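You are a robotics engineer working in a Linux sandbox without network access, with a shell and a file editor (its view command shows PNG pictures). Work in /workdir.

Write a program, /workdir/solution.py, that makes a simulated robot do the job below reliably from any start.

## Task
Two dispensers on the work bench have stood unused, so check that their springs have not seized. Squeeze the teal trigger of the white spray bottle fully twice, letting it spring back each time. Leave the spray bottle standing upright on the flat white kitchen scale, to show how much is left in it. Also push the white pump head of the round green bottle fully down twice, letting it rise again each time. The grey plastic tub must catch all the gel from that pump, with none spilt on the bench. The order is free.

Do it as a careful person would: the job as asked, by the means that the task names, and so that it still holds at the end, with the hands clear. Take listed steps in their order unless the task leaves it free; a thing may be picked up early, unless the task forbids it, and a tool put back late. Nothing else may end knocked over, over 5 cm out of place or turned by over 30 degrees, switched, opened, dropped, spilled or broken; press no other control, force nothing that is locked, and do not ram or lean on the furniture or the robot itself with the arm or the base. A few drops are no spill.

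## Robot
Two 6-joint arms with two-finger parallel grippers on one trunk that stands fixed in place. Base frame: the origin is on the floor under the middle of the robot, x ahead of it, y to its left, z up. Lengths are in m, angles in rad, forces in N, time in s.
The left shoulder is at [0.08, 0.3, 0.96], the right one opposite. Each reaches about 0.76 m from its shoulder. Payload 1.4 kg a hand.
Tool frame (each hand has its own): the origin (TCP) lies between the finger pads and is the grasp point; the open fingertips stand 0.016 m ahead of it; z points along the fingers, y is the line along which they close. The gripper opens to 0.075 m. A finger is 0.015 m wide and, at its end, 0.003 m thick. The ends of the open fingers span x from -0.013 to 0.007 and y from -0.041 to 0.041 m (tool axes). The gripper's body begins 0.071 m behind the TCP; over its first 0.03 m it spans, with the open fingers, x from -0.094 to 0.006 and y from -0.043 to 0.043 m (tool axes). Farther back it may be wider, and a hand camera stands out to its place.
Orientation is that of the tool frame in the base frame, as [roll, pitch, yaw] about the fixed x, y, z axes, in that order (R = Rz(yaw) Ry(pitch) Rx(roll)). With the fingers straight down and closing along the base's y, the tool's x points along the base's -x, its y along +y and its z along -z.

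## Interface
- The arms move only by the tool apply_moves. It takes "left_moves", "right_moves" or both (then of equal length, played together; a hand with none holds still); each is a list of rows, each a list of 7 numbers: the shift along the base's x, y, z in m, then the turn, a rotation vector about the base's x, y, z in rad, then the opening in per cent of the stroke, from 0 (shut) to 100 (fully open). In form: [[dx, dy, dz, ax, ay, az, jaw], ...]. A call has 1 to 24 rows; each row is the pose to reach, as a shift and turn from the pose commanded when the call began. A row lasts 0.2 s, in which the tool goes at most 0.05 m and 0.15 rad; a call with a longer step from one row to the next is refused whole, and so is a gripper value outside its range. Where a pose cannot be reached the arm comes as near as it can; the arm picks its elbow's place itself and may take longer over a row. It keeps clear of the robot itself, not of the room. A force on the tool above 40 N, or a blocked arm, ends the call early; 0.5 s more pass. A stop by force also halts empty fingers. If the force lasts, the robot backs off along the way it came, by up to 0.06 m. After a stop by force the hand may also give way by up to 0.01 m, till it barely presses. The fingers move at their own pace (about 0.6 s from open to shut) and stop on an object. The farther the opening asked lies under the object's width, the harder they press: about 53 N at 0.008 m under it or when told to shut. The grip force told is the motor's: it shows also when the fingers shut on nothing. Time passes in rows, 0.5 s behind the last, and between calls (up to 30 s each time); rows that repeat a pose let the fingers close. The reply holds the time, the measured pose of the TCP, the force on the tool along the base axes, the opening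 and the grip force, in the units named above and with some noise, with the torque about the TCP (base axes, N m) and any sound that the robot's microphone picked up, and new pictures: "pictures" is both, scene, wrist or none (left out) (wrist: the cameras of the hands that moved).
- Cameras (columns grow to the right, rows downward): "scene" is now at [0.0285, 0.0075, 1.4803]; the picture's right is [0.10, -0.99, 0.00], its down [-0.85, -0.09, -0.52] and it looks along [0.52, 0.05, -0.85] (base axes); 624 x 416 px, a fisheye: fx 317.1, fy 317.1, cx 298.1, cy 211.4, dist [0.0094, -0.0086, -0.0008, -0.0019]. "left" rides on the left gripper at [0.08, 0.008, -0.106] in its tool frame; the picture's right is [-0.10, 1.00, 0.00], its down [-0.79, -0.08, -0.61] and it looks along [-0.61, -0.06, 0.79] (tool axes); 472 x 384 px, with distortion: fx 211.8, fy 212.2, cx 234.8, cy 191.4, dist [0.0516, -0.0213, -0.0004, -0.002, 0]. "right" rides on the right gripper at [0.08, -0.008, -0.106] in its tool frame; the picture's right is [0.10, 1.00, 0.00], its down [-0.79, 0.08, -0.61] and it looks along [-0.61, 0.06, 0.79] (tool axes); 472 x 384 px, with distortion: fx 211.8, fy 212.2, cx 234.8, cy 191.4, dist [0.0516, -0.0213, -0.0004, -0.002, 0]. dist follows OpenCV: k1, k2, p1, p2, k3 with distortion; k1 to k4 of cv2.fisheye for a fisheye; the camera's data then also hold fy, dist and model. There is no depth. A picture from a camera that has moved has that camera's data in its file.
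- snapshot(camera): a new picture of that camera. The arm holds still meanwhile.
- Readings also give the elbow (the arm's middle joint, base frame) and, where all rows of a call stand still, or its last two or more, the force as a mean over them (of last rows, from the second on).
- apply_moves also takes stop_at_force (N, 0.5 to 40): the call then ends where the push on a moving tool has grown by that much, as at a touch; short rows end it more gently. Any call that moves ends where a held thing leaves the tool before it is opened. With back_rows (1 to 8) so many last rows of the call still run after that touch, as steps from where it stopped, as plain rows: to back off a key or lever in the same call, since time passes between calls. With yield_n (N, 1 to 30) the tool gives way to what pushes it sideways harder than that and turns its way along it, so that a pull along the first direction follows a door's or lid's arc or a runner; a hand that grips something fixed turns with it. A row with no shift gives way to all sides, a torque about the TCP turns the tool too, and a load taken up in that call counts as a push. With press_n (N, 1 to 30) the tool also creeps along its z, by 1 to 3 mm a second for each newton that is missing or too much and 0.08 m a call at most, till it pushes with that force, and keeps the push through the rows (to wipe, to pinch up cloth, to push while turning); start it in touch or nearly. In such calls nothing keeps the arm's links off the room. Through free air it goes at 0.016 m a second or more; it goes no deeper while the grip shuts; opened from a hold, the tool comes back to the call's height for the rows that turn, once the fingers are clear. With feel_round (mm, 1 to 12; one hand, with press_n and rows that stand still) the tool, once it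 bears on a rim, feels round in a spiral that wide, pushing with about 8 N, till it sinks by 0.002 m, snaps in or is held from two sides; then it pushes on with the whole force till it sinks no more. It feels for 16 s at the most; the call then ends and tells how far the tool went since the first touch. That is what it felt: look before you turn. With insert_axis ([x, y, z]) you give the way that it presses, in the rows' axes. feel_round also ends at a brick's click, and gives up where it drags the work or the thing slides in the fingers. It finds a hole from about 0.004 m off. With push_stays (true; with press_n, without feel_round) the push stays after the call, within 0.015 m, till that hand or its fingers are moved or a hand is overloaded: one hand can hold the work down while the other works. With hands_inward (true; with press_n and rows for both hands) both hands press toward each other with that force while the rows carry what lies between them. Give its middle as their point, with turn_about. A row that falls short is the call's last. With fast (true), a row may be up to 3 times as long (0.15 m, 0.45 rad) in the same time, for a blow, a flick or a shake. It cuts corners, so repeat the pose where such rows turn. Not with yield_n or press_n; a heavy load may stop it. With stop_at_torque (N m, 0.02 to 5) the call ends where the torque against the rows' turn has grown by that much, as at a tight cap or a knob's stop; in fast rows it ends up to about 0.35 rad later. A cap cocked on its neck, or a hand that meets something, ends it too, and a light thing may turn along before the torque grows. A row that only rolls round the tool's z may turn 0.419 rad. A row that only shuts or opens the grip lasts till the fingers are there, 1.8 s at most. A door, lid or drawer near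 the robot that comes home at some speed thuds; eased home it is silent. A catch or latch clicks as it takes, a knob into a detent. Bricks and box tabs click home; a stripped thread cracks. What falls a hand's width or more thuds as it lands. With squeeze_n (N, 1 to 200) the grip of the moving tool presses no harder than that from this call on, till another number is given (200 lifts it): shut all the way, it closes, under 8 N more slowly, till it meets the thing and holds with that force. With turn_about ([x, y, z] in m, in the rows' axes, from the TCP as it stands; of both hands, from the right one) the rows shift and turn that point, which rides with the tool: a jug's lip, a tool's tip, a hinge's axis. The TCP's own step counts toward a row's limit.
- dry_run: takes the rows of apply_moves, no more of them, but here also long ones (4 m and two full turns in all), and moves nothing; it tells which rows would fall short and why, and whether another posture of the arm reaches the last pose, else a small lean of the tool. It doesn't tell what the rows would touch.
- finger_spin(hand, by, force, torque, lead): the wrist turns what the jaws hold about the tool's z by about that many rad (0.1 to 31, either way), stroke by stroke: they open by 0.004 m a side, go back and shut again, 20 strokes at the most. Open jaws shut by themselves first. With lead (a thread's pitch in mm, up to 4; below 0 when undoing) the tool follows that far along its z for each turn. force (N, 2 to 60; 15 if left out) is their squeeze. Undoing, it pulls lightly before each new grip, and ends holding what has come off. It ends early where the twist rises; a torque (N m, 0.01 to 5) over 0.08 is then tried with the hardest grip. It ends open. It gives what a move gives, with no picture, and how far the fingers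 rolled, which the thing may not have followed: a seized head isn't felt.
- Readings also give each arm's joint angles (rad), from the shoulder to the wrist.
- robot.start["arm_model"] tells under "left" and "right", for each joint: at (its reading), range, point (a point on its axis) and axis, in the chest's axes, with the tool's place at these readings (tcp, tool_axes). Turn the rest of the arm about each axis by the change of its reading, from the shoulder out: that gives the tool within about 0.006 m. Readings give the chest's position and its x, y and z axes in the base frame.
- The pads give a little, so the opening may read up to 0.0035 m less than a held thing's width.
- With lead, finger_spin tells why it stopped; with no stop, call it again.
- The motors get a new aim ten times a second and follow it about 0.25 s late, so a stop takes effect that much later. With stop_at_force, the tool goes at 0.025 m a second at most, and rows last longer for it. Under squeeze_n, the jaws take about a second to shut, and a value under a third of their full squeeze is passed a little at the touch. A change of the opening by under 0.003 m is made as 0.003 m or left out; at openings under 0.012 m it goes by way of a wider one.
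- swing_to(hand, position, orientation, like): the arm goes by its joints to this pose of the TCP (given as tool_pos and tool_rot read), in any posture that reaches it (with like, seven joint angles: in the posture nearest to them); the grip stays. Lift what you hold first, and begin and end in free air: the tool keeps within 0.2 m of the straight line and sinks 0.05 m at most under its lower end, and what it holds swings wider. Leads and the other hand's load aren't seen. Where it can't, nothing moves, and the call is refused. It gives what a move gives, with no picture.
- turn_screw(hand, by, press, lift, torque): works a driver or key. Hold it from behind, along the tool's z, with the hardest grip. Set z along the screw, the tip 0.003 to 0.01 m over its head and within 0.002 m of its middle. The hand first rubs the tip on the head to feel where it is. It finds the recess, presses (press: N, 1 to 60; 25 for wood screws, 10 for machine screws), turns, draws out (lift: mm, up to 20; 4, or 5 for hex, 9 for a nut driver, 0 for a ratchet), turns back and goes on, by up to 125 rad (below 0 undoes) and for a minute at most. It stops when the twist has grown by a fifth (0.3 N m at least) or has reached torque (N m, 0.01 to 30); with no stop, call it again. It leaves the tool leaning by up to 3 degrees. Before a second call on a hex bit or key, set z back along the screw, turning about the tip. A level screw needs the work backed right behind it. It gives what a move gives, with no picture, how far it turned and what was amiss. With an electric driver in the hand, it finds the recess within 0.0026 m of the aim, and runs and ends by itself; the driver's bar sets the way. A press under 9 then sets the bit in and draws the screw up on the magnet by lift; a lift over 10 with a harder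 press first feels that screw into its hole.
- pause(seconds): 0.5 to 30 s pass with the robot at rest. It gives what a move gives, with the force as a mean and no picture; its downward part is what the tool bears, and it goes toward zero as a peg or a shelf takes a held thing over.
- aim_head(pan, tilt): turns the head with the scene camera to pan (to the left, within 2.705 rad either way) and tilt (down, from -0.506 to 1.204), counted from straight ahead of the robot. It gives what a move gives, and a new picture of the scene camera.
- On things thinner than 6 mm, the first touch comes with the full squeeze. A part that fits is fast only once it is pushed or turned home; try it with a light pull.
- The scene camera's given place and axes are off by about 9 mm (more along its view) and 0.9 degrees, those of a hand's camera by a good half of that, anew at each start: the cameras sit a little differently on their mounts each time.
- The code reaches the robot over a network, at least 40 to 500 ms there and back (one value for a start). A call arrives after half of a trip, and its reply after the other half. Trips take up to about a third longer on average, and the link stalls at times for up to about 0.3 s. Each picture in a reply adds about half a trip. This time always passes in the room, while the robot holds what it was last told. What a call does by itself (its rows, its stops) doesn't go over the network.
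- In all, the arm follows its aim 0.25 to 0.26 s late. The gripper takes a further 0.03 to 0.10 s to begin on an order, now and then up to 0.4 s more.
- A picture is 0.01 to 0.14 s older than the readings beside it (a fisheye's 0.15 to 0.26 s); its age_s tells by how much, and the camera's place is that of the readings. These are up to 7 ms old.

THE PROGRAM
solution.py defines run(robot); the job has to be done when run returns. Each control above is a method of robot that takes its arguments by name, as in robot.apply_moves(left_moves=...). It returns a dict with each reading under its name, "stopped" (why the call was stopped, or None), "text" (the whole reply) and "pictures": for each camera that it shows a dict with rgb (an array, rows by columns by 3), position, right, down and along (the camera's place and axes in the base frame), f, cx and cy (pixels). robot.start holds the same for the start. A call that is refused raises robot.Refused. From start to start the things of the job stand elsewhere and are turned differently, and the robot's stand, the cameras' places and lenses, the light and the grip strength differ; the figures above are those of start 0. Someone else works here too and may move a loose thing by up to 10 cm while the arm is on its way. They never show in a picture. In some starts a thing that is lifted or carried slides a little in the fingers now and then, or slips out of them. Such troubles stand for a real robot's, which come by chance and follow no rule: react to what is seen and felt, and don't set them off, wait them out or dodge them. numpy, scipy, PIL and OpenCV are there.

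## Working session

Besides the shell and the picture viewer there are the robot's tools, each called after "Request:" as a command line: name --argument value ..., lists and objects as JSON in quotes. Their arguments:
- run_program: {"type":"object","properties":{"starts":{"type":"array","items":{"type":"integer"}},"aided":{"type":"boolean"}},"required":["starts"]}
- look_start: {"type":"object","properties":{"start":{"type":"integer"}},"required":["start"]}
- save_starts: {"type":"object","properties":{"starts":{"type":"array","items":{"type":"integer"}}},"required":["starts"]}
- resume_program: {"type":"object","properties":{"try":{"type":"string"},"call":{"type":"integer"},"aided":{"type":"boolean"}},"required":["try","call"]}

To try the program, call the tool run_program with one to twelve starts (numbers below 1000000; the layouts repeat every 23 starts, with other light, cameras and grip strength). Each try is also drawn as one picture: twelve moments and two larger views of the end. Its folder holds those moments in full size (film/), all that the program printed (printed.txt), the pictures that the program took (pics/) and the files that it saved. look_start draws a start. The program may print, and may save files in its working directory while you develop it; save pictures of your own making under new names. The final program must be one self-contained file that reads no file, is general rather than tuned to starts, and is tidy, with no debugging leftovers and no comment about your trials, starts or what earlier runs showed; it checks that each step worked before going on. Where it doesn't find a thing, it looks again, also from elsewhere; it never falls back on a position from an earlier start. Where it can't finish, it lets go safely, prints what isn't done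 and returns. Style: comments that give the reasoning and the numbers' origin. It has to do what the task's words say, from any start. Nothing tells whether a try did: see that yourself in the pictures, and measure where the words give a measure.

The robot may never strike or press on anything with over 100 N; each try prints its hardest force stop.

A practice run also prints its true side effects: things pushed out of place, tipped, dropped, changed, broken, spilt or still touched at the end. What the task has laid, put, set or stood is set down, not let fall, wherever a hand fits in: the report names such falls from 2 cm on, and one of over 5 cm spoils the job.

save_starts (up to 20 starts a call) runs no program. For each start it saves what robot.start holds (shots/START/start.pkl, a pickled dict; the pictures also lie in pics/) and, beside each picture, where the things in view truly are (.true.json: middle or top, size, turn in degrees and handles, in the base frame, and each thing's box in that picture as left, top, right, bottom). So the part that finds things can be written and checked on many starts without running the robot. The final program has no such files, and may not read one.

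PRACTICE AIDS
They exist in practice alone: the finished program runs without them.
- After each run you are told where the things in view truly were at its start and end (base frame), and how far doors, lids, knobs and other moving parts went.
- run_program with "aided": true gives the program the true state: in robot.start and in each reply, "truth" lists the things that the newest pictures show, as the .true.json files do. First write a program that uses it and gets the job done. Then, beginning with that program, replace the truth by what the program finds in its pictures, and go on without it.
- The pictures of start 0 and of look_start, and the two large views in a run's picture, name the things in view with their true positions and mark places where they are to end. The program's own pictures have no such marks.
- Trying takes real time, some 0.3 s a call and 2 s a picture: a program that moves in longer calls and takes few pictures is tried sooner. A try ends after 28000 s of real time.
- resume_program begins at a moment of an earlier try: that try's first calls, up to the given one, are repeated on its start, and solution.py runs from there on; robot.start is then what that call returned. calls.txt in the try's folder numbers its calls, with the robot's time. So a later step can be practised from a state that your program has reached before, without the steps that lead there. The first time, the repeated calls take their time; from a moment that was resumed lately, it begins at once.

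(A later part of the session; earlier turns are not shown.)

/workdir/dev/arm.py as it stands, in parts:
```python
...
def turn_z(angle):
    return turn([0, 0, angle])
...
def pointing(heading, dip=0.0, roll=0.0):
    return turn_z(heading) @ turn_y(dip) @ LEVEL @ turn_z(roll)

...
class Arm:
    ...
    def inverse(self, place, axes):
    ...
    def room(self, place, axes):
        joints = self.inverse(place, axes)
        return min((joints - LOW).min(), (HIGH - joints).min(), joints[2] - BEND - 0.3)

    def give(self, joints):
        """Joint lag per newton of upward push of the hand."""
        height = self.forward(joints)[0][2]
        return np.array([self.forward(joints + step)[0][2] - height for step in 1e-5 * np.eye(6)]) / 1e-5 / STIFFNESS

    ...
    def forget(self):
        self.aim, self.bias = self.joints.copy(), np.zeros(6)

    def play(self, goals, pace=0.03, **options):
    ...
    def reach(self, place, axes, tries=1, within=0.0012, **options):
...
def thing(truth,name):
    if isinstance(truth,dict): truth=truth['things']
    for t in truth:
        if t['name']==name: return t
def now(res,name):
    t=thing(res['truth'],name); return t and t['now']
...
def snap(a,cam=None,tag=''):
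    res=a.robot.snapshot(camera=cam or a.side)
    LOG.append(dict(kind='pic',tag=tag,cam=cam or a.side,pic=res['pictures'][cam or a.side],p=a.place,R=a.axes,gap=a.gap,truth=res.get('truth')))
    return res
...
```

```bash
cd /workdir; cat runs/012_start2/printed.txt runs/012_start1/printed.txt| cut -c1-330
```

```text
[-0.045  0.579  1.664 -0.461  1.403  1.362] [ 0.    -5.372 -3.565 -5.609  3.592  4.397]
8 [-4.7  0.   8.2] [ 1.1 -0.7 -4.9] lag [ 0.002  0.05   0.029  0.055 -0.025 -0.045] cart 0.036 rot 0.093
14 [ 0.4  0.  15.8] [ 1.2  0.1 -9.4] lag [-0.     0.086  0.051  0.083 -0.042 -0.065] cart 0.061 rot 0.162
17 [ 0.6 -1.3 19.1] [  1.3  -0.1 -12.4] lag [ 0.     0.099  0.061  0.111 -0.056 -0.08 ] cart 0.073 rot 0.202
18 [-2.3  1.2 19.8] [  1.6  -1.4 -13.3] lag [ 0.003  0.106  0.065  0.104 -0.058 -0.083] cart 0.077 rot 0.203
19 [-0.9  0.3 20.4] [  1.6  -0.4 -14.7] lag [ 0.001  0.11   0.071  0.104 -0.062 -0.088] cart 0.080 rot 0.208
20 [-0.5  0.  21.5] [  1.6  -0.6 -14.9] lag [ 0.001  0.117  0.075  0.106 -0.066 -0.092] cart 0.085 rot 0.219
21 [-1.2  0.1 21.3] [  1.7  -0.7 -16.2] lag [ 0.002  0.121  0.078  0.113 -0.069 -0.096] cart 0.088 rot 0.230
22 [ 1.4  1.  22.4] [  1.1  -1.2 -17.4] lag [ 0.003  0.128  0.075  0.125 -0.072 -0.102] cart 0.091 rot 0.239
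23 [-1.3  0.9 23. ] [  1.1  -0.6 -18. ] lag [ 0.001  0.132  0.08   0.13  -0.076 -0.106] cart 0.095 rot 0.250
24 [ 0.3 -1.  24.9] [  0.8  -0.5 -18.7] lag [ 0.001  0.137  0.08   0.145 -0.08  -0.115] cart 0.099 rot 0.262
25 [-0.2  0.1 24.8] [  0.7  -0.3 -19.3] lag [ 0.001  0.143  0.081  0.149 -0.081 -0.116] cart 0.102 rot 0.272
26 [-0.6  0.1 26. ] [  1.1  -0.4 -21.9] lag [ 0.001  0.145  0.089  0.131 -0.084 -0.109] cart 0.104 rot 0.272
27 [-0.3  0.1 26. ] [  1.4  -0.1 -23.4] lag [ 0.     0.147  0.092  0.141 -0.087 -0.116] cart 0.107 rot 0.281
28 [-1.4  0.  28.8] [  1.6  -0.1 -23.6] lag [ 0.     0.152  0.096  0.146 -0.091 -0.125] cart 0.111 rot 0.288
29 [ 0.1 -1.1 28.8] [  1.5  -0.1 -23.8] lag [ 0.     0.157  0.096  0.168 -0.094 -0.134] cart 0.115 rot 0.306
30 [-2.   0.  30.4] [  1.5  -0.1 -24.4] lag [ 0.     0.163  0.101  0.16  -0.097 -0.133] cart 0.119 rot 0.311
31 [-1.3 -1.1 31.1] [  1.5   0.1 -24.5] lag [-0.     0.169  0.108  0.149 -0.101 -0.132] cart 0.123 rot 0.315
32 [-2.3 -1.1 32. ] [  1.5   0.1 -24.9] lag [-0.     0.174  0.112  0.155 -0.105 -0.137] cart 0.127 rot 0.326
   RESET stopped (right hand): the arm was blocked (hand on something outside); the commanded pose is now the measured one [0.6 1.4 7.2] bow: [0.227, -0.3081, 1.1791]
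chest position: [-0.0001, -0.0, 0.9601]
chest axes: [[1.0, 0.0001, 0.0], [-0.0001, 1.0, 0.0], [0.0, 0.0, 1.0]]
head pan, tilt: [0.113, 0.81]
stops so far: 1
stopped (right hand): the arm was blocked (hand on something outside); the commanded pose is now the measured one
up [ 2.734 -0.324 32.8  ]
-0.0
[-0.043  0.45   1.849 -0.54   1.188  1.396] [ 0.    -5.38  -3.946 -9.277  3.196  4.389]
8 [ 0.2 -1.1 10. ] [-1.5 -0.2 -4.6] lag [ 0.002  0.077  0.03   0.05  -0.017 -0.015] cart 0.048 rot 0.144
14 [-4.5  1.  15. ] [ -1.2  -0.7 -10.7] lag [ 0.003  0.105  0.057  0.103 -0.042 -0.04 ] cart 0.076 rot 0.232
17 [ 0.9 -0.7 18.4] [ -1.4   0.2 -13.1] lag [ 0.001  0.121  0.067  0.138 -0.051 -0.06 ] cart 0.090 rot 0.276
18 [-0.1 -1.  19.1] [ -1.2   0.3 -13.7] lag [ 0.001  0.126  0.072  0.146 -0.054 -0.064] cart 0.095 rot 0.292
19 [-1.3 -0.6 19.6] [ -1.3  -0.  -14.9] lag [ 0.002  0.132  0.078  0.148 -0.058 -0.066] cart 0.099 rot 0.304
20 [ 0.2 -2.  22. ] [ -2.2   0.4 -17.2] lag [ 0.001  0.138  0.076  0.156 -0.061 -0.067] cart 0.102 rot 0.316
21 [-2.1 -1.  21.2] [ -2.1   0.2 -17.8] lag [ 0.001  0.142  0.079  0.172 -0.065 -0.078] cart 0.107 rot 0.330
22 [ 0.  -0.3 22.8] [ -2.4  -0.1 -18.8] lag [ 0.002  0.149  0.08   0.178 -0.067 -0.081] cart 0.111 rot 0.341
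23 [ 0.   0.9 23. ] [ -2.4  -0.2 -19.3] lag [ 0.002  0.154  0.084  0.188 -0.07  -0.084] cart 0.115 rot 0.358
24 [-1.5  0.5 22.8] [ -1.2  -0.8 -23. ] lag [ 0.003  0.151  0.091  0.19  -0.072 -0.089] cart 0.117 rot 0.359
25 [ 0.2  0.  24. ] [ -1.4  -0.2 -24.1] lag [ 0.002  0.156  0.092  0.203 -0.074 -0.095] cart 0.120 rot 0.373
26 [-0.2  0.4 25.8] [ -1.3  -0.5 -24.5] lag [ 0.003  0.16   0.096  0.212 -0.078 -0.101] cart 0.125 rot 0.386
27 [-1.3 -0.6 27. ] [ -1.5   0.2 -24.6] lag [ 0.001  0.168  0.103  0.206 -0.08  -0.099] cart 0.130 rot 0.397
28 [-1.8 -0.1 26.7] [ -1.2  -0.6 -24.8] lag [ 0.003  0.173  0.112  0.2   -0.086 -0.1  ] cart 0.134 rot 0.405
29 [ 1.7 -0.4 29.8] [ -1.2  -0.6 -24.9] lag [ 0.003  0.178  0.111  0.226 -0.088 -0.11 ] cart 0.139 rot 0.427
30 [ 1.5  0.1 30.1] [ -1.4  -0.2 -25.1] lag [ 0.002  0.184  0.112  0.243 -0.09  -0.113] cart 0.144 rot 0.449
31 [ 2.8 -1.3 31. ] [ -1.3   0.1 -25.5] lag [ 0.001  0.189  0.116  0.253 -0.092 -0.117] cart 0.148 rot 0.464
32 [-0.7  0.  31.6] [ -1.2  -0.2 -25.7] lag [ 0.002  0.195  0.118  0.267 -0.094 -0.122] cart 0.153 rot 0.481
33 [-1.4  0.  31. ] [ -1.2  -0.6 -26.1] lag [ 0.003  0.202  0.12   0.278 -0.096 -0.125] cart 0.157 rot 0.498
   RESET stopped (right hand): the arm was blocked (hand on something outside); the commanded pose is now the measured one [-2.5  1.3  5.1] 989, -0.306, 1.1961]
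chest position: [-0.0002, 0.0001, 0.9601]
chest axes: [[1.0, 0.0, 0.0001], [0.0, 1.0, -0.0001], [-0.0001, 0.0001, 1.0]]
head pan, tilt: [0.113, 0.81]
stops so far: 2
stopped (right hand): the arm was blocked (hand on something outside); the commanded pose is now the measured one
up [-2.259 -0.82  33.4  ]
-0.0
[-0.037  1.023  0.873 -0.102  1.412  1.35 ] [ 0.    -6.639 -3.822 -5.436  3.786  4.397]
8 [ 7.4 -1.6 13. ] [ 1.5 -0.1  0.1] lag [ 0.011  0.065  0.08   0.047 -0.074 -0.031] cart 0.068 rot 0.173
14 [ 1.4 -1.8 16.8] [ 1.5  0.2 -6.4] lag [ 0.01   0.106  0.101  0.069 -0.095 -0.049] cart 0.100 rot 0.244
17 [ 4.7 -2.  19.5] [  1.3   0.1 -10.3] lag [ 0.011  0.129  0.104  0.081 -0.103 -0.057] cart 0.115 rot 0.276
18 [-1.  -1.2 21.9] [  0.8   0.3 -12. ] lag [ 0.01   0.139  0.094  0.11  -0.107 -0.073] cart 0.120 rot 0.290
19 [ 1.5 -1.5 22.6] [  0.9   0.2 -14.2] lag [ 0.01   0.145  0.098  0.105 -0.11  -0.069] cart 0.124 rot 0.298
20 [ 2.8 -0.4 24.3] [ -0.2   0.3 -15.6] lag [ 0.01   0.162  0.076  0.143 -0.111 -0.085] cart 0.129 rot 0.314
21 [-2.5 -1.6 22.9] [ -0.2   0.3 -16.7] lag [ 0.01   0.166  0.088  0.127 -0.116 -0.079] cart 0.134 rot 0.323
22 [-3.2 -1.5 24.6] [  0.1   0.4 -17.7] lag [ 0.01   0.17   0.094  0.134 -0.12  -0.085] cart 0.139 rot 0.334
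23 [-4.7  0.5 25.2] [ -0.2   0.3 -19.3] lag [ 0.01   0.179  0.086  0.15  -0.122 -0.089] cart 0.143 rot 0.348
   RESET stopped (right hand): the arm was blocked (hand on something outside); the commanded pose is now the measured one [-9.3  0.1  4. ] elbow: [0.3, -0.3089, 1.106]
chest position: [-0.0001, 0.0003, 0.96]
chest axes: [[1.0, 0.0, 0.0], [0.0, 1.0, -0.0001], [0.0, 0.0001, 1.0]]
head pan, tilt: [0.457, 0.724]
stops so far: 1
stopped (right hand): the arm was blocked (hand on something outside); the commanded pose is now the measured one
up [-2.955 -1.672 48.   ]
-0.0
[-0.035  0.818  1.238 -0.3    1.18   1.4  ] [ 0.    -6.646 -4.237 -9.419  3.132  4.389]
8 [-1.  -0.8 11.8] [0.  0.7 7.7] lag [-0.005  0.066  0.064  0.098 -0.018 -0.05 ] cart 0.069 rot 0.185
14 [ 1.4 -0.7 17.8] [1.2 0.1 0.6] lag [-0.004  0.099  0.097  0.151 -0.038 -0.072] cart 0.104 rot 0.285
17 [-1.   2.  19.9] [ 1.3 -0.6 -3.3] lag [-0.003  0.116  0.111  0.182 -0.052 -0.085] cart 0.121 rot 0.337
18 [-0.5 -0.7 20.2] [ 1.3  0.1 -5.8] lag [-0.004  0.12   0.115  0.189 -0.055 -0.09 ] cart 0.126 rot 0.348
19 [ 2.4 -1.4 21.6] [ 1.1  1.  -7.6] lag [-0.005  0.125  0.116  0.206 -0.058 -0.099] cart 0.131 rot 0.364
20 [ 1.8  0.7 22.7] [ 1.   0.1 -8.7] lag [-0.004  0.132  0.122  0.206 -0.063 -0.097] cart 0.137 rot 0.380
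21 [ 3.9  0.1 23.8] [  1.1  -0.1 -10.2] lag [-0.003  0.137  0.124  0.225 -0.067 -0.1  ] cart 0.142 rot 0.402
22 [ 2.1 -0.7 23.4] [  0.9   0.6 -10.4] lag [-0.005  0.149  0.123  0.232 -0.064 -0.101] cart 0.148 rot 0.418
23 [-2.1  0.7 24.3] [  1.7  -1.1 -11.9] lag [-0.002  0.153  0.129  0.237 -0.067 -0.104] cart 0.153 rot 0.431
24 [ 5.3  0.4 26.5] [  1.7  -0.  -12.7] lag [-0.004  0.159  0.134  0.238 -0.068 -0.107] cart 0.159 rot 0.442
STOP stopped in row 1 (right hand): the arm was blocked (hand on something outside); the commanded pose is now the measured one
up [-1.359 -0.52  48.6  ]
-0.0
```

```bash
cd /workdir; cat > dev/e12.py <<'EOF'
def work(robot):
    global DEBUG
    DEBUG=False
    a=Arm(robot,'right');L=Arm(robot,'left')
    for b,s in((L,1),(a,-1)):
        b.reach(np.array([b.place[0]-.03,b.place[1],max(1.0,b.place[2])]),b.axes)
        b.reach(np.array([0.36,0.33*s,1.13]),pointing(0,.5))
    robot.aim_head(pan=0,tilt=.8)
    T=snap(a,'scene','park')['truth']
    pump=np.array(thing(T,'stain gel pump')['handles'][0])
    R=max((pointing(np.radians(az),.07,np.pi/2) for az in range(0,90,1) if a.inverse(pump,pointing(np.radians(az),.07,np.pi/2))[4]<1.25),key=lambda R:R[1,2]);v=R[:,2]
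    p0=pump+[0,0,.005]+R[:,0]*.003
    a.jaw=0
    a.reach(p0+[0,0,.06]-.03*v,R,2);snap(a,tag='pump far')
    a.reach(p0+[0,0,.025],R,3);t=snap(a,tag='pump near')
    print('pump',pump,'moved',np.array(thing(t['truth'],'stain gel pump')['handles'][0])-pump)
    def at(F):
        q=a.inverse(p0-[0,0,min(.013,F/1600)+F*.0003],R);return q+a.bias-F*a.give(q)
    def show(tag):
        t=snap(a,tag='pump press');b=thing(t['truth'],'stain gel pump bottle')
        print(tag,now(t,'stain gel pump'),a.force,((a.place-p0)*1000).round(1),'lag',a.aim-a.joints,'gap',a.gap,b['centre'],b['tilt'])
    for k in range(2):
        a.play([at(12)]*3,pace=.02);show('12')
        F=12
        for lag in(.145,.160):
            F+=(lag-(a.aim-a.joints)[1])/abs(a.give(a.joints)[1])
            a.play([at(F)]*3,pace=.02)
        show('F %.1f'%F)
        a.jaw=11;a.play([a.aim]*3);show('open')
        a.play([a.inverse(p0+[0,0,.03],R)+a.bias]);a.jaw=0
        if abs(a.aim-a.joints).max()>.05:a.forget();print('forgot')
        a.reach(p0+[0,0,.025],R,3);print('up',now(snap(a,tag='pump near'),'stain gel pump'))
    a.reach(p0+[0,0,.07]-.03*v,R)
    a.reach(np.array([0.36,-0.33,1.13]),pointing(0,.5))
    a=L
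    sb=thing(snap(a,'scene','park')['truth'],'spray bottle');print('bottle moved?',np.array(sb['centre'])-thing(T,'spray bottle')['centre'])
    c=np.array(sb['centre']);c[2]=1.068;yaw=sb['yaw']+180
    k=min(range(-8,8),key=lambda k:abs(yaw+90*k+35));az=np.radians(np.clip(yaw+90*k,-72,3));print('bottle',c,yaw,'az',yaw+90*k,'side' if k%2 else 'axial')
    for daz,d,pit in((0,.15,.3),(0,.09,.1),(0,.05,0)):
        R=pointing(az+daz,pit);p=c-R[:,2]*d
        if a.room(p,R)<.02: print('skip',daz,d);continue
        a.reach(p,R,2);t=snap(a,tag='spray');s=thing(t['truth'],'spray bottle');print(s and (s['centre'],s['yaw']))
        if s and np.linalg.norm(np.array(s['centre'])-sb['centre'])>.005: print('MOVED');break
    else:
      if k%2:
        g=c+turn_z(np.radians(yaw))[:,0]*.0135-R[:,2]*.005
        a.reach(g-R[:,2]*.035,R,3);snap(a,tag='spray');a.reach(g,R,2,pace=.012);snap(a,tag='spray in')
        for n in range(2):
            for sq in ((20,30,200) if n==0 else (200,)):
                a.jaw=0;a.play([a.aim]*4,squeeze_n=sq);t=snap(a,tag='squeeze');s=thing(t['truth'],'spray bottle')
                print('sq',sq,'gap',a.gap,'grip',a.grip,now(t,'spray bottle trigger'),s and (s['centre'],s['tilt'],s['yaw']))
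            a.jaw=100;a.play([a.aim]*2);print('open',now(snap(a,tag='spray in'),'spray bottle trigger'))
    a.reach(c-R[:,2]*.12,R)
    a.reach(np.array([0.36,0.33,1.13]),pointing(0,.5));snap(a,'scene','end')
EOF
cat dev/arm.py dev/e12.py > solution.py
```

```text
(no output)
```

Request:
run_program --starts '[1,4,5,6,7,8,9,10,12]' --aided true

```text
start 1: the program ran to its end; ended at 65 s after 51 calls; force stops 0; side effects: none; picture: runs/013_start1/film.png
truly, at the start (base frame, m): spray bottle middle [0.511, 0.033, 0.995], turned 171.0 degrees; kitchen scale pan top [0.598, 0.26, 0.878], turned -90.0 degrees; stain gel pump middle [0.642, -0.15, 1.038], slid to -0.0 (shut 0.0, open 0.013); kitchen scale middle [0.58, 0.26, 0.869], turned -90.0 degrees; drip tub middle [0.62, -0.2, 0.91], turned 90.0 degrees; stain gel pump bottle middle [0.62, -0.15, 0.934], turned 90.0 degrees; sponge middle [0.75, 0.32, 0.876]; soap end middle [0.78, 0.13, 0.867], turned 60.0 degrees; face cloth middle [0.58, 0.679, 0.863], its own corners [[0.671, 0.572, 0.863], [0.688, 0.768, 0.863], [0.492, 0.783, 0.863], [0.472, 0.59, 0.864]], 100% lying open
truly, at the end (base frame, m): spray bottle trigger middle [0.548, 0.027, 1.085], turned to -0.0 degrees (shut 0.0, open 20.0); spray bottle middle [0.511, 0.033, 0.995], turned 171.0 degrees; kitchen scale pan top [0.598, 0.26, 0.878], turned -90.0 degrees; stain gel pump middle [0.64, -0.151, 1.038], slid to -0.0 (shut 0.0, open 0.013); kitchen scale middle [0.58, 0.26, 0.869], turned -90.0 degrees; stain gel pump bottle middle [0.618, -0.151, 0.934], turned 89.0 degrees; drip tub middle [0.62, -0.2, 0.91], turned 90.0 degrees
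truly, parts that move: stain gel pump slides from 0 (shut) to 13 (open) mm: -0 at the start, -0 to 12.3 on the way, -0 at the end; spray bottle trigger turns from 0 (shut) to 20 (open) degrees: -0 at the start, -0 to -0 on the way, -0 at the end
pump [ 0.62  -0.15   1.049] moved [0. 0. 0.]
12 0.008 [ 7.5  0.2 16.3] [ 3.7 -1.3  2.5] lag [ 0.004  0.09   0.079  0.118 -0.04  -0.076] gap 0.0 [0.62, -0.15, 0.934] 0
F 21.8 0.0116 [ 1.1  0.6 24. ] [  4.6  -1.1 -10.1] lag [ 0.003  0.158  0.109  0.182 -0.062 -0.114] gap 0.0 [0.62, -0.15, 0.934] 0
open 0.0116 [ 1.8  0.4 25. ] [ 5.3 -1.  -6.6] lag [ 0.003  0.162  0.108  0.198 -0.057 -0.123] gap 0.0055 [0.62, -0.15, 0.934] 0
up 0.0
12 0.0075 [ 7.5 -0.4 15.4] [2.6 0.  4.1] lag [ 0.002  0.082  0.077  0.117 -0.035 -0.069] gap 0.0 [0.619, -0.15, 0.934] 0
F 23.5 0.0122 [ 6.   1.2 25.6] [  4.   -0.3 -10.8] lag [ 0.002  0.16   0.108  0.199 -0.058 -0.126] gap 0.0 [0.619, -0.15, 0.934] 0
open 0.0123 [ 0.2  1.8 24.5] [ 4.3 -0.1 -7.2] lag [ 0.001  0.168  0.106  0.2   -0.05  -0.127] gap 0.0055 [0.619, -0.15, 0.934] 0
up -0.0
bottle moved? [0. 0. 0.]
bottle [0.511 0.033 1.068] 351.0 az -9.0 axial
([0.511, 0.033, 0.995], 171.0)
([0.511, 0.033, 0.995], 171.0)
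([0.511, 0.033, 0.995], 171.0)

start 4: the program ran to its end; ended at 57 s after 49 calls; force stops 0; side effects: none; picture: runs/013_start4/film.png
truly, at the start (base frame, m): spray bottle trigger middle [0.552, 0.019, 1.085], turned to -0.0 degrees (shut 0.0, open 20.0); spray bottle middle [0.532, 0.05, 0.995], turned 123.0 degrees; kitchen scale pan top [0.598, 0.21, 0.878], turned -90.0 degrees; stain gel pump middle [0.642, -0.2, 1.038], slid to -0.0 (shut 0.0, open 0.013); kitchen scale middle [0.58, 0.21, 0.869], turned -90.0 degrees; drip tub middle [0.62, -0.25, 0.91], turned 90.0 degrees; stain gel pump bottle middle [0.62, -0.2, 0.934], turned 90.0 degrees; sponge middle [0.75, 0.27, 0.876]; face cloth middle [0.58, 0.629, 0.863], its own corners [[0.671, 0.522, 0.863], [0.688, 0.718, 0.863], [0.492, 0.733, 0.863], [0.472, 0.54, 0.864]], 100% lying open; soap end middle [0.78, 0.08, 0.867], turned 60.0 degrees
truly, at the end (base frame, m): spray bottle trigger middle [0.552, 0.019, 1.085], turned to -0.0 degrees (shut 0.0, open 20.0); spray bottle middle [0.532, 0.05, 0.995], turned 123.0 degrees; kitchen scale pan top [0.598, 0.21, 0.878], turned -90.0 degrees; stain gel pump middle [0.642, -0.2, 1.038], slid to -0.0 (shut 0.0, open 0.013); kitchen scale middle [0.58, 0.21, 0.869], turned -90.0 degrees; stain gel pump bottle middle [0.62, -0.2, 0.934], turned 90.0 degrees; drip tub middle [0.62, -0.25, 0.91], turned 90.0 degrees
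truly, parts that move: spray bottle trigger turns from 0 (shut) to 20 (open) degrees: -0 at the start, -0 to -0 on the way, -0 at the end; stain gel pump slides from 0 (shut) to 13 (open) mm: -0 at the start, -0 to 12.3 on the way, -0 at the end; bobble remover switch turns from 0 (shut) to 50 (open) degrees: -0 at the start, -0 to -0 on the way, -0 at the end
pump [ 0.62  -0.2    1.049] moved [0. 0. 0.]
12 0.0053 [-0.2  0.1 11.6] [  2.5  -0.6 -11.6] lag [ 0.001  0.085  0.053  0.083 -0.03  -0.038] gap 0.0 [0.62, -0.2, 0.934] 0
F 24.0 0.0116 [-0.9 -0.6 23.7] [  2.3  -0.6 -23.1] lag [ 0.002  0.157  0.099  0.199 -0.079 -0.095] gap 0.0 [0.62, -0.2, 0.934] 0
open 0.0123 [-0.3 -0.2 24.1] [  2.3  -0.5 -20.4] lag [ 0.001  0.161  0.098  0.209 -0.079 -0.106] gap 0.0057 [0.62, -0.2, 0.934] 0
up -0.0
12 0.0046 [-0.8 -0.9 11.3] [  1.3  -0.3 -10.6] lag [ 0.003  0.077  0.051  0.07  -0.031 -0.021] gap 0.0 [0.62, -0.2, 0.934] 0
F 24.9 0.0112 [-1.5 -0.8 23.5] [  0.9  -0.1 -22.8] lag [ 0.003  0.16   0.084  0.21  -0.076 -0.1  ] gap 0.0 [0.62, -0.2, 0.934] 0
open 0.0121 [-1.3  0.3 24. ] [  0.9   0.3 -19.7] lag [ 0.002  0.161  0.096  0.195 -0.08  -0.095] gap 0.0057 [0.62, -0.2, 0.934] 0
up -0.0
bottle moved? [0. 0. 0.]
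bottle [0.532 0.05  1.068] 303.0 az -57.0 axial
([0.532, 0.05, 0.995], 123.0)
([0.532, 0.05, 0.995], 123.0)
([0.532, 0.05, 0.995], 123.0)

start 5: the program ran to its end; ended at 102 s after 69 calls; force stops 0; side effects: none; picture: runs/013_start5/film.png
truly, at the start (base frame, m): spray bottle trigger middle [0.451, -0.029, 1.085], turned to -0.0 degrees (shut 0.0, open 20.0); spray bottle middle [0.448, 0.008, 0.995], turned 95.0 degrees; kitchen scale pan top [0.548, 0.21, 0.878], turned -90.0 degrees; stain gel pump middle [0.592, -0.2, 1.038], slid to -0.0 (shut 0.0, open 0.013); kitchen scale tare button middle [0.444, 0.155, 0.879], slid to -0.0 (shut 0.0, open 0.002); kitchen scale middle [0.53, 0.21, 0.869], turned -90.0 degrees; drip tub middle [0.57, -0.25, 0.91], turned 90.0 degrees; stain gel pump bottle middle [0.57, -0.2, 0.934], turned 90.0 degrees; sponge middle [0.7, 0.27, 0.876]; face cloth middle [0.53, 0.629, 0.863], its own corners [[0.621, 0.522, 0.863], [0.638, 0.718, 0.863], [0.442, 0.733, 0.863], [0.422, 0.54, 0.864]], 100% lying open; dosing cup middle [0.82, 0.35, 0.898], turned -90.0 degrees; enamel bowl middle [0.82, 0.18, 0.888], turned 90.0 degrees; stirring paddle middle [0.72, 0.6, 0.865], turned 110.0 degrees; docket pad middle [0.72, -0.47, 0.864], turned -90.0 degrees
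truly, at the end (base frame, m): spray bottle trigger middle [0.447, -0.03, 1.085], turned to -0.0 degrees (shut 0.0, open 20.0); spray bottle middle [0.447, 0.006, 0.995], turned 90.0 degrees; kitchen scale pan top [0.548, 0.21, 0.878], turned -90.0 degrees; stain gel pump middle [0.592, -0.2, 1.038], slid to -0.0 (shut 0.0, open 0.013); kitchen scale middle [0.53, 0.21, 0.869], turned -90.0 degrees; stain gel pump bottle middle [0.57, -0.2, 0.934], turned 90.0 degrees; drip tub middle [0.57, -0.25, 0.91], turned 90.0 degrees; sponge middle [0.7, 0.27, 0.876]; face cloth middle [0.53, 0.629, 0.863], its own corners [[0.621, 0.522, 0.863], [0.638, 0.718, 0.863], [0.442, 0.733, 0.863], [0.422, 0.54, 0.864]], 100% lying open
truly, parts that move: spray bottle trigger turns from 0 (shut) to 20 (open) degrees: -0 at the start, -0 to 20 on the way, -0 at the end; stain gel pump slides from 0 (shut) to 13 (open) mm: -0 at the start, -0 to 13 on the way, -0 at the end; kitchen scale tare button slides from 0 (shut) to 2 (open) mm: -0 at the start, -0 to -0 on the way, -0 at the end; bobble remover switch turns from 0 (shut) to 50 (open) degrees: -0 at the start, -0 to -0 on the way, -0 at the end
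pump [ 0.57  -0.2    1.049] moved [0. 0. 0.]
12 0.0063 [ 0.6  0.6 11.5] [  2.   -1.7 -10.5] lag [ 0.003  0.079  0.047  0.088 -0.031 -0.031] gap 0.0 [0.57, -0.2, 0.934] 0
F 26.7 0.013 [-3.6  0.1 24.2] [  2.2  -0.8 -27. ] lag [ 0.002  0.151  0.099  0.219 -0.086 -0.106] gap 0.0 [0.57, -0.2, 0.934] 0
open 0.013 [-3.5 -0.1 24.9] [  2.   -0.6 -23.2] lag [ 0.001  0.157  0.103  0.212 -0.086 -0.11 ] gap 0.0056 [0.57, -0.2, 0.934] 0
up -0.0
12 0.0062 [-1.1 -0.7 12.2] [ -0.    0.6 -10.7] lag [-0.001  0.073  0.042  0.107 -0.027 -0.047] gap 0.0 [0.57, -0.2, 0.934] 0
F 27.7 0.013 [-0.7 -0.2 25.9] [  0.4  -0.3 -27.3] lag [ 0.001  0.154  0.102  0.227 -0.084 -0.109] gap 0.0 [0.57, -0.2, 0.934] 0
open 0.013 [-0.6 -0.8 26.9] [  0.1   0.2 -23.2] lag [ 0.     0.155  0.114  0.223 -0.095 -0.111] gap 0.0056 [0.57, -0.2, 0.934] 0
up -0.0
bottle moved? [0. 0. 0.]
bottle [0.448 0.008 1.068] 275.0 az 5.0 side
([0.448, 0.008, 0.995], 95.0)
([0.448, 0.008, 0.995], 95.0)
([0.448, 0.008, 0.995], 95.0)
sq 20 gap 0.0508 grip 13.6 18.4 ([0.45, 0.006, 0.995], 1, 95.0)
sq 30 gap 0.0488 grip 26.5 20.0 ([0.45, 0.006, 0.995], 1, 95.0)
sq 200 gap 0.0484 grip 52.1 20.0 ([0.45, 0.006, 0.995], 1, 95.0)
open -0.0
sq 200 gap 0.0492 grip 53.4 20.0 ([0.448, 0.004, 0.995], 0, 91.0)
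open -0.0

start 6: the program ran to its end; ended at 77 s after 70 calls; force stops 0; side effects: none; picture: runs/013_start6/film.png
truly, at the start (base frame, m): spray bottle trigger middle [0.55, 0.01, 1.085], turned to -0.0 degrees (shut 0.0, open 20.0); spray bottle middle [0.563, 0.045, 0.995], turned 69.0 degrees; kitchen scale pan top [0.548, 0.26, 0.878], turned -90.0 degrees; stain gel pump middle [0.592, -0.15, 1.038], slid to -0.0 (shut 0.0, open 0.013); kitchen scale middle [0.53, 0.26, 0.869], turned -90.0 degrees; drip tub middle [0.57, -0.2, 0.91], turned 90.0 degrees; sponge middle [0.7, 0.32, 0.876]; stain gel pump bottle middle [0.57, -0.15, 0.934], turned 90.0 degrees; soap end middle [0.73, 0.13, 0.867], turned 60.0 degrees; face cloth middle [0.53, 0.679, 0.863], its own corners [[0.621, 0.572, 0.863], [0.638, 0.768, 0.863], [0.442, 0.783, 0.863], [0.422, 0.59, 0.864]], 100% lying open; enamel bowl middle [0.82, 0.23, 0.888], turned 90.0 degrees; docket pad middle [0.72, -0.42, 0.864], turned -90.0 degrees; dosing cup middle [0.82, 0.4, 0.898], turned -90.0 degrees
truly, at the end (base frame, m): spray bottle trigger middle [0.547, 0.015, 1.085], turned to -0.0 degrees (shut 0.0, open 20.0); spray bottle middle [0.563, 0.048, 0.995], turned 63.0 degrees; kitchen scale pan top [0.548, 0.26, 0.878], turned -90.0 degrees; stain gel pump middle [0.592, -0.15, 1.038], slid to -0.0 (shut 0.0, open 0.013); kitchen scale middle [0.53, 0.26, 0.869], turned -90.0 degrees; stain gel pump bottle middle [0.57, -0.15, 0.934], turned 90.0 degrees; drip tub middle [0.57, -0.2, 0.91], turned 90.0 degrees; sponge middle [0.7, 0.32, 0.876]
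truly, parts that move: spray bottle trigger turns from 0 (shut) to 20 (open) degrees: -0 at the start, -0 to 20 on the way, -0 at the end; stain gel pump slides from 0 (shut) to 13 (open) mm: -0 at the start, -0 to 13 on the way, -0 at the end; bobble remover switch turns from 0 (shut) to 50 (open) degrees: -0 at the start, -0 to -0 on the way, -0 at the end
pump [ 0.57  -0.15   1.049] moved [0. 0. 0.]
12 0.005 [ 0.3  0.9 12.1] [  2.3  -0.6 -13.2] lag [-0.001  0.074  0.048  0.099 -0.032 -0.037] gap 0.0 [0.57, -0.15, 0.934] 0
F 25.7 0.012 [-0.3 -0.1 25.1] [  1.5  -0.6 -28.1] lag [-0.001  0.153  0.095  0.196 -0.08  -0.086] gap 0.0 [0.57, -0.15, 0.934] 0
open 0.0125 [ 2.2  0.2 26.1] [  1.8  -0.3 -24.8] lag [-0.001  0.156  0.1    0.197 -0.081 -0.085] gap 0.006 [0.57, -0.15, 0.934] 0
up -0.0
12 0.0046 [ 1.8 -0.3 11.2] [  1.1   0.1 -12.7] lag [-0.002  0.067  0.044  0.087 -0.025 -0.031] gap 0.0 [0.57, -0.15, 0.934] 0
F 28.0 0.0123 [-0.6 -0.5 25. ] [  0.8   0.4 -30.7] lag [-0.003  0.15   0.11   0.197 -0.09  -0.089] gap 0.0 [0.57, -0.15, 0.934] 0
open 0.013 [-1.2  0.7 25.6] [  1.2   0.1 -27.7] lag [-0.002  0.153  0.108  0.218 -0.088 -0.094] gap 0.0058 [0.57, -0.15, 0.934] 0
up -0.0
bottle moved? [0. 0. 0.]
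bottle [0.563 0.045 1.068] 249.0 az -21.0 side
([0.563, 0.045, 0.995], 69.0)
([0.563, 0.045, 0.995], 69.0)
([0.563, 0.045, 0.995], 69.0)
sq 20 gap 0.0563 grip 15.8 10.7 ([0.565, 0.045, 0.995], 1, 68.0)
sq 30 gap 0.0507 grip 29.3 20.0 ([0.565, 0.044, 0.995], 1, 69.0)
sq 200 gap 0.0496 grip 54.9 20.0 ([0.566, 0.045, 0.996], 1, 70.0)
open -0.0
sq 200 gap 0.051 grip 59.8 20.0 ([0.563, 0.045, 0.995], 0, 66.0)
open -0.0

start 7: the program ran to its end; ended at 62 s after 50 calls; force stops 0; side effects: none; picture: runs/013_start7/film.png
truly, at the start (base frame, m): spray bottle middle [0.533, 0.075, 0.995], turned 175.0 degrees; stain gel pump middle [0.592, -0.1, 1.038], slid to -0.0 (shut 0.0, open 0.013); kitchen scale tare button middle [0.444, 0.255, 0.879], slid to -0.0 (shut 0.0, open 0.002); kitchen scale middle [0.53, 0.31, 0.869], turned -90.0 degrees; drip tub middle [0.57, -0.15, 0.91], turned 90.0 degrees; sponge middle [0.7, 0.37, 0.876]; stain gel pump bottle middle [0.57, -0.1, 0.934], turned 90.0 degrees; soap end middle [0.73, 0.18, 0.867], turned 60.0 degrees; docket pad middle [0.72, -0.37, 0.864], turned -90.0 degrees; enamel bowl middle [0.82, 0.28, 0.888], turned 90.0 degrees; dosing cup middle [0.82, 0.45, 0.898], turned -90.0 degrees
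truly, at the end (base frame, m): spray bottle trigger middle [0.57, 0.072, 1.085], turned to -0.0 degrees (shut 0.0, open 20.0); spray bottle middle [0.533, 0.075, 0.995], turned 175.0 degrees; kitchen scale pan top [0.548, 0.31, 0.878], turned -90.0 degrees; stain gel pump middle [0.592, -0.1, 1.038], slid to -0.0 (shut 0.0, open 0.013); kitchen scale middle [0.53, 0.31, 0.869], turned -90.0 degrees; drip tub middle [0.57, -0.15, 0.91], turned 90.0 degrees; stain gel pump bottle middle [0.57, -0.1, 0.934], turned 90.0 degrees; sponge middle [0.7, 0.37, 0.876]
truly, parts that move: stain gel pump slides from 0 (shut) to 13 (open) mm: -0 at the start, -0 to 11.9 on the way, -0 at the end; kitchen scale tare button slides from 0 (shut) to 2 (open) mm: -0 at the start, -0 to -0 on the way, -0 at the end; spray bottle trigger turns from 0 (shut) to 20 (open) degrees: -0 at the start, -0 to -0 on the way, -0 at the end; bobble remover switch turns from 0 (shut) to 50 (open) degrees: -0 at the start, -0 to -0 on the way, -0 at the end
pump [ 0.57  -0.1    1.049] moved [0. 0. 0.]
12 0.0054 [-0.5 -0.1 12.5] [  3.2   0.1 -11.4] lag [ 0.     0.079  0.057  0.091 -0.028 -0.035] gap 0.0 [0.57, -0.1, 0.934] 0
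F 24.8 0.0114 [-2.5 -0.1 23.5] [  3.2  -0.1 -24.5] lag [ 0.001  0.151  0.103  0.205 -0.078 -0.093] gap 0.0 [0.57, -0.1, 0.934] 0
open 0.0119 [-2.3  0.  24.6] [  3.3  -0.3 -22.6] lag [ 0.001  0.154  0.105  0.204 -0.077 -0.09 ] gap 0.0056 [0.57, -0.1, 0.934] 0
up -0.0
12 0.0047 [-0.3 -0.1 11.2] [  2.8  -0.7 -10.5] lag [-0.     0.071  0.048  0.087 -0.027 -0.038] gap 0.0 [0.57, -0.1, 0.934] 0
F 26.3 0.0115 [-1.8 -0.3 23.4] [  2.4   0.  -25.2] lag [-0.002  0.155  0.097  0.206 -0.078 -0.094] gap 0.0 [0.57, -0.1, 0.934] 0
open 0.0119 [-1.2 -0.1 24. ] [  2.8  -0.3 -23. ] lag [-0.001  0.154  0.103  0.213 -0.083 -0.098] gap 0.0056 [0.57, -0.1, 0.934] 0
up -0.0
bottle moved? [0. 0. 0.]
bottle [0.533 0.075 1.068] 355.0 az -5.0 axial
([0.533, 0.075, 0.995], 175.0)
([0.533, 0.075, 0.995], 175.0)
([0.533, 0.075, 0.995], 175.0)

start 8: the program ran to its end; ended at 55 s after 49 calls; force stops 0; side effects: none; picture: runs/013_start8/film.png
truly, at the start (base frame, m): spray bottle middle [0.634, 0.093, 0.995], turned 130.0 degrees; kitchen scale pan top [0.548, 0.26, 0.878], turned -90.0 degrees; stain gel pump middle [0.592, -0.15, 1.038], slid to -0.0 (shut 0.0, open 0.013); kitchen scale tare button middle [0.444, 0.205, 0.879], slid to -0.0 (shut 0.0, open 0.002); kitchen scale middle [0.53, 0.26, 0.869], turned -90.0 degrees; drip tub middle [0.57, -0.2, 0.91], turned 90.0 degrees; sponge middle [0.7, 0.32, 0.876]; stain gel pump bottle middle [0.57, -0.15, 0.934], turned 90.0 degrees; face cloth middle [0.53, 0.679, 0.863], its own corners [[0.621, 0.572, 0.863], [0.638, 0.768, 0.863], [0.442, 0.783, 0.863], [0.422, 0.59, 0.864]], 100% lying open; enamel bowl middle [0.82, 0.23, 0.888], turned 90.0 degrees; docket pad middle [0.72, -0.42, 0.864], turned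 -90.0 degrees; dosing cup middle [0.82, 0.4, 0.898], turned -90.0 degrees
truly, at the end (base frame, m): spray bottle trigger middle [0.657, 0.065, 1.085], turned to -0.0 degrees (shut 0.0, open 20.0); spray bottle middle [0.634, 0.093, 0.995], turned 130.0 degrees; kitchen scale pan top [0.548, 0.26, 0.878], turned -90.0 degrees; stain gel pump middle [0.592, -0.15, 1.038], slid to -0.0 (shut 0.0, open 0.013); kitchen scale middle [0.53, 0.26, 0.869], turned -90.0 degrees; stain gel pump bottle middle [0.57, -0.15, 0.934], turned 90.0 degrees; drip tub middle [0.57, -0.2, 0.91], turned 90.0 degrees; sponge middle [0.7, 0.32, 0.876]
truly, parts that move: stain gel pump slides from 0 (shut) to 13 (open) mm: -0 at the start, -0 to 13 on the way, -0 at the end; kitchen scale tare button slides from 0 (shut) to 2 (open) mm: -0 at the start, -0 to -0 on the way, -0 at the end; spray bottle trigger turns from 0 (shut) to 20 (open) degrees: -0 at the start, -0 to -0 on the way, -0 at the end; bobble remover switch turns from 0 (shut) to 50 (open) degrees: -0 at the start, -0 to -0 on the way, -0 at the end
pump [ 0.57  -0.15   1.049] moved [0. 0. 0.]
12 0.0071 [-0.4 -0.7 12.2] [  2.8  -0.6 -13.4] lag [-0.001  0.076  0.05   0.077 -0.027 -0.032] gap 0.0 [0.57, -0.15, 0.934] 0
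F 26.6 0.013 [-1.   0.8 25.3] [  2.9  -0.8 -29.3] lag [-0.     0.153  0.103  0.207 -0.083 -0.098] gap 0.0 [0.57, -0.15, 0.934] 0
open 0.013 [ 0.5  0.5 25.3] [  3.4  -1.  -26.1] lag [-0.     0.159  0.099  0.221 -0.077 -0.109] gap 0.0053 [0.57, -0.15, 0.934] 0
up -0.0
12 0.0065 [ 0.2 -0.7 11. ] [  1.   -0.4 -12.2] lag [ 0.     0.068  0.049  0.075 -0.031 -0.031] gap 0.0 [0.57, -0.15, 0.934] 0
F 28.1 0.013 [ 3.1  0.  25.5] [  1.   -0.6 -28.5] lag [ 0.001  0.152  0.107  0.223 -0.095 -0.102] gap 0.0 [0.57, -0.15, 0.934] 0
open 0.013 [ 0.2 -0.5 26.1] [  1.3  -0.8 -26.2] lag [ 0.001  0.158  0.101  0.241 -0.089 -0.114] gap 0.0053 [0.57, -0.15, 0.934] 0
up -0.0
bottle moved? [0. 0. 0.]
bottle [0.634 0.093 1.068] 310.0 az -50.0 axial
([0.634, 0.093, 0.995], 130.0)
([0.634, 0.093, 0.995], 130.0)
([0.634, 0.093, 0.995], 130.0)

start 9: the program ran to its end; ended at 57 s after 50 calls; force stops 0; side effects: none; picture: runs/013_start9/film.png
truly, at the start (base frame, m): spray bottle trigger middle [0.649, 0.017, 1.085], turned to -0.0 degrees (shut 0.0, open 20.0); spray bottle middle [0.622, 0.042, 0.995], turned 137.0 degrees; kitchen scale pan top [0.598, 0.21, 0.878], turned -90.0 degrees; stain gel pump middle [0.642, -0.2, 1.038], slid to -0.0 (shut 0.0, open 0.013); kitchen scale middle [0.58, 0.21, 0.869], turned -90.0 degrees; drip tub middle [0.62, -0.25, 0.91], turned 90.0 degrees; stain gel pump bottle middle [0.62, -0.2, 0.934], turned 90.0 degrees; sponge middle [0.75, 0.27, 0.876]; face cloth middle [0.58, 0.629, 0.863], its own corners [[0.671, 0.522, 0.863], [0.688, 0.718, 0.863], [0.492, 0.733, 0.863], [0.472, 0.54, 0.864]], 100% lying open
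truly, at the end (base frame, m): spray bottle trigger middle [0.649, 0.017, 1.085], turned to -0.0 degrees (shut 0.0, open 20.0); spray bottle middle [0.622, 0.042, 0.995], turned 137.0 degrees; kitchen scale pan top [0.598, 0.21, 0.878], turned -90.0 degrees; stain gel pump middle [0.642, -0.2, 1.038], slid to -0.0 (shut 0.0, open 0.013); stain gel pump bottle middle [0.62, -0.2, 0.934], turned 90.0 degrees; kitchen scale middle [0.58, 0.21, 0.869], turned -90.0 degrees; drip tub middle [0.62, -0.25, 0.91], turned 90.0 degrees
truly, parts that move: spray bottle trigger turns from 0 (shut) to 20 (open) degrees: -0 at the start, -0 to -0 on the way, -0 at the end; stain gel pump slides from 0 (shut) to 13 (open) mm: -0 at the start, -0 to 13 on the way, -0 at the end; bobble remover switch turns from 0 (shut) to 50 (open) degrees: -0 at the start, -0 to -0 on the way, -0 at the end
pump [ 0.62  -0.2    1.049] moved [0. 0. 0.]
12 0.0103 [ 0.8  0.3 13.6] [ 0.8 -1.5 -5.6] lag [ 0.001  0.092  0.046  0.119 -0.039 -0.06 ] gap 0.0 [0.62, -0.2, 0.934] 0
F 22.0 0.013 [-1.3  0.4 23.2] [  1.1  -1.2 -14.1] lag [ 0.     0.159  0.095  0.168 -0.073 -0.1  ] gap 0.0 [0.62, -0.2, 0.934] 0
open 0.013 [-1.9  0.7 24.4] [  1.   -0.9 -10.4] lag [-0.     0.163  0.091  0.195 -0.073 -0.113] gap 0.006 [0.62, -0.2, 0.934] 0
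up -0.0
12 0.0083 [-1.3  0.5 12.5] [ 0.6 -1.  -3.7] lag [ 0.001  0.088  0.051  0.085 -0.032 -0.045] gap 0.0 [0.62, -0.2, 0.934] 0
F 22.7 0.013 [-1.8 -0.6 23.7] [  0.8  -1.5 -14.2] lag [ 0.001  0.158  0.082  0.192 -0.067 -0.104] gap 0.0 [0.62, -0.2, 0.934] 0
open 0.013 [-0.3  0.4 23.9] [  1.1  -1.1 -10.3] lag [ 0.001  0.156  0.093  0.197 -0.074 -0.117] gap 0.006 [0.62, -0.2, 0.934] 0
up -0.0
bottle moved? [0. 0. 0.]
bottle [0.622 0.042 1.068] 317.0 az -43.0 axial
([0.622, 0.042, 0.995], 137.0)
([0.622, 0.042, 0.995], 137.0)
([0.622, 0.042, 0.995], 137.0)

start 10: the program ran to its end; ended at 94 s after 67 calls; force stops 0; side effects: none; picture: runs/013_start10/film.png
truly, at the start (base frame, m): spray bottle trigger middle [0.416, 0.002, 1.085], turned to -0.0 degrees (shut 0.0, open 20.0); spray bottle middle [0.445, 0.024, 0.995], turned 38.0 degrees; kitchen scale pan top [0.498, 0.21, 0.878], turned -90.0 degrees; stain gel pump middle [0.542, -0.2, 1.038], slid to -0.0 (shut 0.0, open 0.013); kitchen scale tare button middle [0.394, 0.155, 0.879], slid to -0.0 (shut 0.0, open 0.002); kitchen scale middle [0.48, 0.21, 0.869], turned -90.0 degrees; sponge middle [0.65, 0.27, 0.876]; drip tub middle [0.52, -0.25, 0.91], turned 90.0 degrees; stain gel pump bottle middle [0.52, -0.2, 0.934], turned 90.0 degrees; face cloth middle [0.48, 0.629, 0.863], its own corners [[0.571, 0.522, 0.863], [0.588, 0.718, 0.863], [0.392, 0.733, 0.863], [0.372, 0.54, 0.864]], 100% lying open
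truly, at the end (base frame, m): spray bottle trigger middle [0.413, 0.006, 1.085], turned to -0.0 degrees (shut 0.0, open 20.0); spray bottle middle [0.444, 0.026, 0.995], turned 34.0 degrees; kitchen scale pan top [0.498, 0.21, 0.878], turned -90.0 degrees; stain gel pump middle [0.542, -0.2, 1.038], slid to -0.0 (shut 0.0, open 0.013); stain gel pump bottle middle [0.52, -0.2, 0.934], turned 90.0 degrees; kitchen scale middle [0.48, 0.21, 0.869], turned -90.0 degrees; drip tub middle [0.52, -0.25, 0.91], turned 90.0 degrees; sponge middle [0.65, 0.27, 0.876]; face cloth middle [0.48, 0.629, 0.863], its own corners [[0.571, 0.522, 0.863], [0.588, 0.718, 0.863], [0.392, 0.733, 0.863], [0.372, 0.54, 0.864]], 100% lying open; docket pad middle [0.67, -0.47, 0.864], turned -90.0 degrees
truly, parts that move: spray bottle trigger turns from 0 (shut) to 20 (open) degrees: -0 at the start, -0 to 20 on the way, -0 at the end; stain gel pump slides from 0 (shut) to 13 (open) mm: -0 at the start, -0 to 13 on the way, -0 at the end; kitchen scale tare button slides from 0 (shut) to 2 (open) mm: -0 at the start, -0 to -0 on the way, -0 at the end; bobble remover switch turns from 0 (shut) to 50 (open) degrees: -0 at the start, -0 to -0 on the way, -0 at the end
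pump [ 0.52  -0.2    1.049] moved [0. 0. 0.]
12 0.0051 [-0.5 -0.3 13.1] [  2.4  -1.7 -11.8] lag [ 0.001  0.065  0.052  0.087 -0.032 -0.045] gap 0.0 [0.52, -0.2, 0.934] 0
F 31.3 0.013 [ 0.4 -0.6 30.8] [  2.2  -2.  -29. ] lag [ 0.002  0.158  0.116  0.243 -0.098 -0.126] gap 0.0 [0.52, -0.2, 0.934] 0
open 0.013 [-0.4  1.3 32.4] [  2.2  -1.3 -25.5] lag [ 0.     0.163  0.115  0.261 -0.097 -0.138] gap 0.0048 [0.52, -0.2, 0.934] 0
up -0.0
12 0.0047 [ 0.7 -0.9 12.1] [  0.8  -0.9 -11.4] lag [ 0.001  0.063  0.039  0.096 -0.027 -0.042] gap 0.0 [0.52, -0.2, 0.934] 0
F 32.7 0.013 [ 2. -1. 31.] [  0.7  -0.8 -29.1] lag [ 0.001  0.161  0.11   0.27  -0.102 -0.133] gap 0.0 [0.52, -0.2, 0.934] 0
open 0.013 [ 0.1 -0.4 32. ] [  0.8  -0.7 -25.7] lag [ 0.001  0.162  0.119  0.27  -0.109 -0.133] gap 0.0048 [0.52, -0.2, 0.934] 0
up -0.0
bottle moved? [0. 0. 0.]
bottle [0.445 0.024 1.068] 218.0 az -52.0 side
([0.445, 0.024, 0.995], 38.0)
([0.445, 0.024, 0.995], 38.0)
([0.445, 0.024, 0.995], 38.0)
sq 20 gap 0.0552 grip 16.4 15.8 ([0.445, 0.024, 0.995], 0, 38.0)
sq 30 gap 0.0528 grip 29.5 20.0 ([0.445, 0.023, 0.995], 0, 39.0)
sq 200 gap 0.0524 grip 46.7 20.0 ([0.445, 0.023, 0.995], 0, 39.0)
open -0.0
sq 200 gap 0.0526 grip 49.8 20.0 ([0.443, 0.025, 0.995], 0, 35.0)
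open -0.0

start 12: the program ran to its end; ended at 73 s after 49 calls; force stops 0; side effects: none; picture: runs/013_start12/film.png
truly, at the start (base frame, m): spray bottle trigger middle [0.447, 0.091, 1.085], turned to -0.0 degrees (shut 0.0, open 20.0); spray bottle middle [0.474, 0.067, 0.995], turned -42.0 degrees; kitchen scale pan top [0.548, 0.26, 0.878], turned -90.0 degrees; stain gel pump middle [0.592, -0.15, 1.038], slid to -0.0 (shut 0.0, open 0.013); kitchen scale middle [0.53, 0.26, 0.869], turned -90.0 degrees; drip tub middle [0.57, -0.2, 0.91], turned 90.0 degrees; stain gel pump bottle middle [0.57, -0.15, 0.934], turned 90.0 degrees; sponge middle [0.7, 0.32, 0.876]; face cloth middle [0.53, 0.679, 0.863], its own corners [[0.621, 0.572, 0.863], [0.638, 0.768, 0.863], [0.442, 0.783, 0.863], [0.422, 0.59, 0.864]], 100% lying open; docket pad middle [0.72, -0.42, 0.864], turned -90.0 degrees; enamel bowl middle [0.82, 0.23, 0.888], turned 90.0 degrees; dosing cup middle [0.82, 0.4, 0.898], turned -90.0 degrees
truly, at the end (base frame, m): spray bottle trigger middle [0.447, 0.091, 1.085], turned to -0.0 degrees (shut 0.0, open 20.0); spray bottle middle [0.474, 0.067, 0.995], turned -42.0 degrees; kitchen scale pan top [0.548, 0.26, 0.878], turned -90.0 degrees; stain gel pump middle [0.592, -0.15, 1.038], slid to -0.0 (shut 0.0, open 0.013); kitchen scale middle [0.53, 0.26, 0.869], turned -90.0 degrees; stain gel pump bottle middle [0.57, -0.15, 0.934], turned 90.0 degrees; drip tub middle [0.57, -0.2, 0.91], turned 90.0 degrees; sponge middle [0.7, 0.32, 0.876]
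truly, parts that move: spray bottle trigger turns from 0 (shut) to 20 (open) degrees: -0 at the start, -0 to -0 on the way, -0 at the end; stain gel pump slides from 0 (shut) to 13 (open) mm: -0 at the start, -0 to 13 on the way, -0 at the end; bobble remover switch turns from 0 (shut) to 50 (open) degrees: -0 at the start, -0 to -0 on the way, -0 at the end
pump [ 0.57  -0.15   1.049] moved [0. 0. 0.]
12 0.0071 [ 0.8 -0.6 14.1] [ 2.1 -0.7 -5.9] lag [ 0.002  0.086  0.051  0.105 -0.034 -0.056] gap 0.0 [0.57, -0.15, 0.934] 0
F 24.9 0.013 [ 0.7 -0.2 25.9] [  2.3  -0.5 -20.1] lag [ 0.002  0.155  0.103  0.198 -0.083 -0.121] gap 0.0 [0.57, -0.15, 0.934] 0
open 0.013 [ 0.4 -0.4 26.7] [  2.8  -0.4 -18.6] lag [ 0.002  0.156  0.099  0.218 -0.08  -0.133] gap 0.0057 [0.57, -0.15, 0.934] 0
up -0.0
12 0.0063 [-1.4  0.8 13.3] [ 1.9 -0.3 -5. ] lag [ 0.002  0.077  0.057  0.067 -0.033 -0.04 ] gap 0.0 [0.57, -0.15, 0.934] 0
F 26.3 0.013 [ 0.   0.3 24.9] [  2.   -0.1 -21.4] lag [ 0.001  0.154  0.101  0.198 -0.082 -0.119] gap 0.0 [0.57, -0.15, 0.934] 0
open 0.013 [ 1.  -0.3 26.9] [  2.5  -0.3 -18.8] lag [ 0.002  0.155  0.101  0.214 -0.082 -0.13 ] gap 0.0057 [0.57, -0.15, 0.934] 0
up -0.0
bottle moved? [0. 0. 0.]
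bottle [0.474 0.067 1.068] 138.0 az -42.0 axial
([0.474, 0.067, 0.995], -42.0)
([0.474, 0.067, 0.995], -42.0)
([0.474, 0.067, 0.995], -42.0)
```

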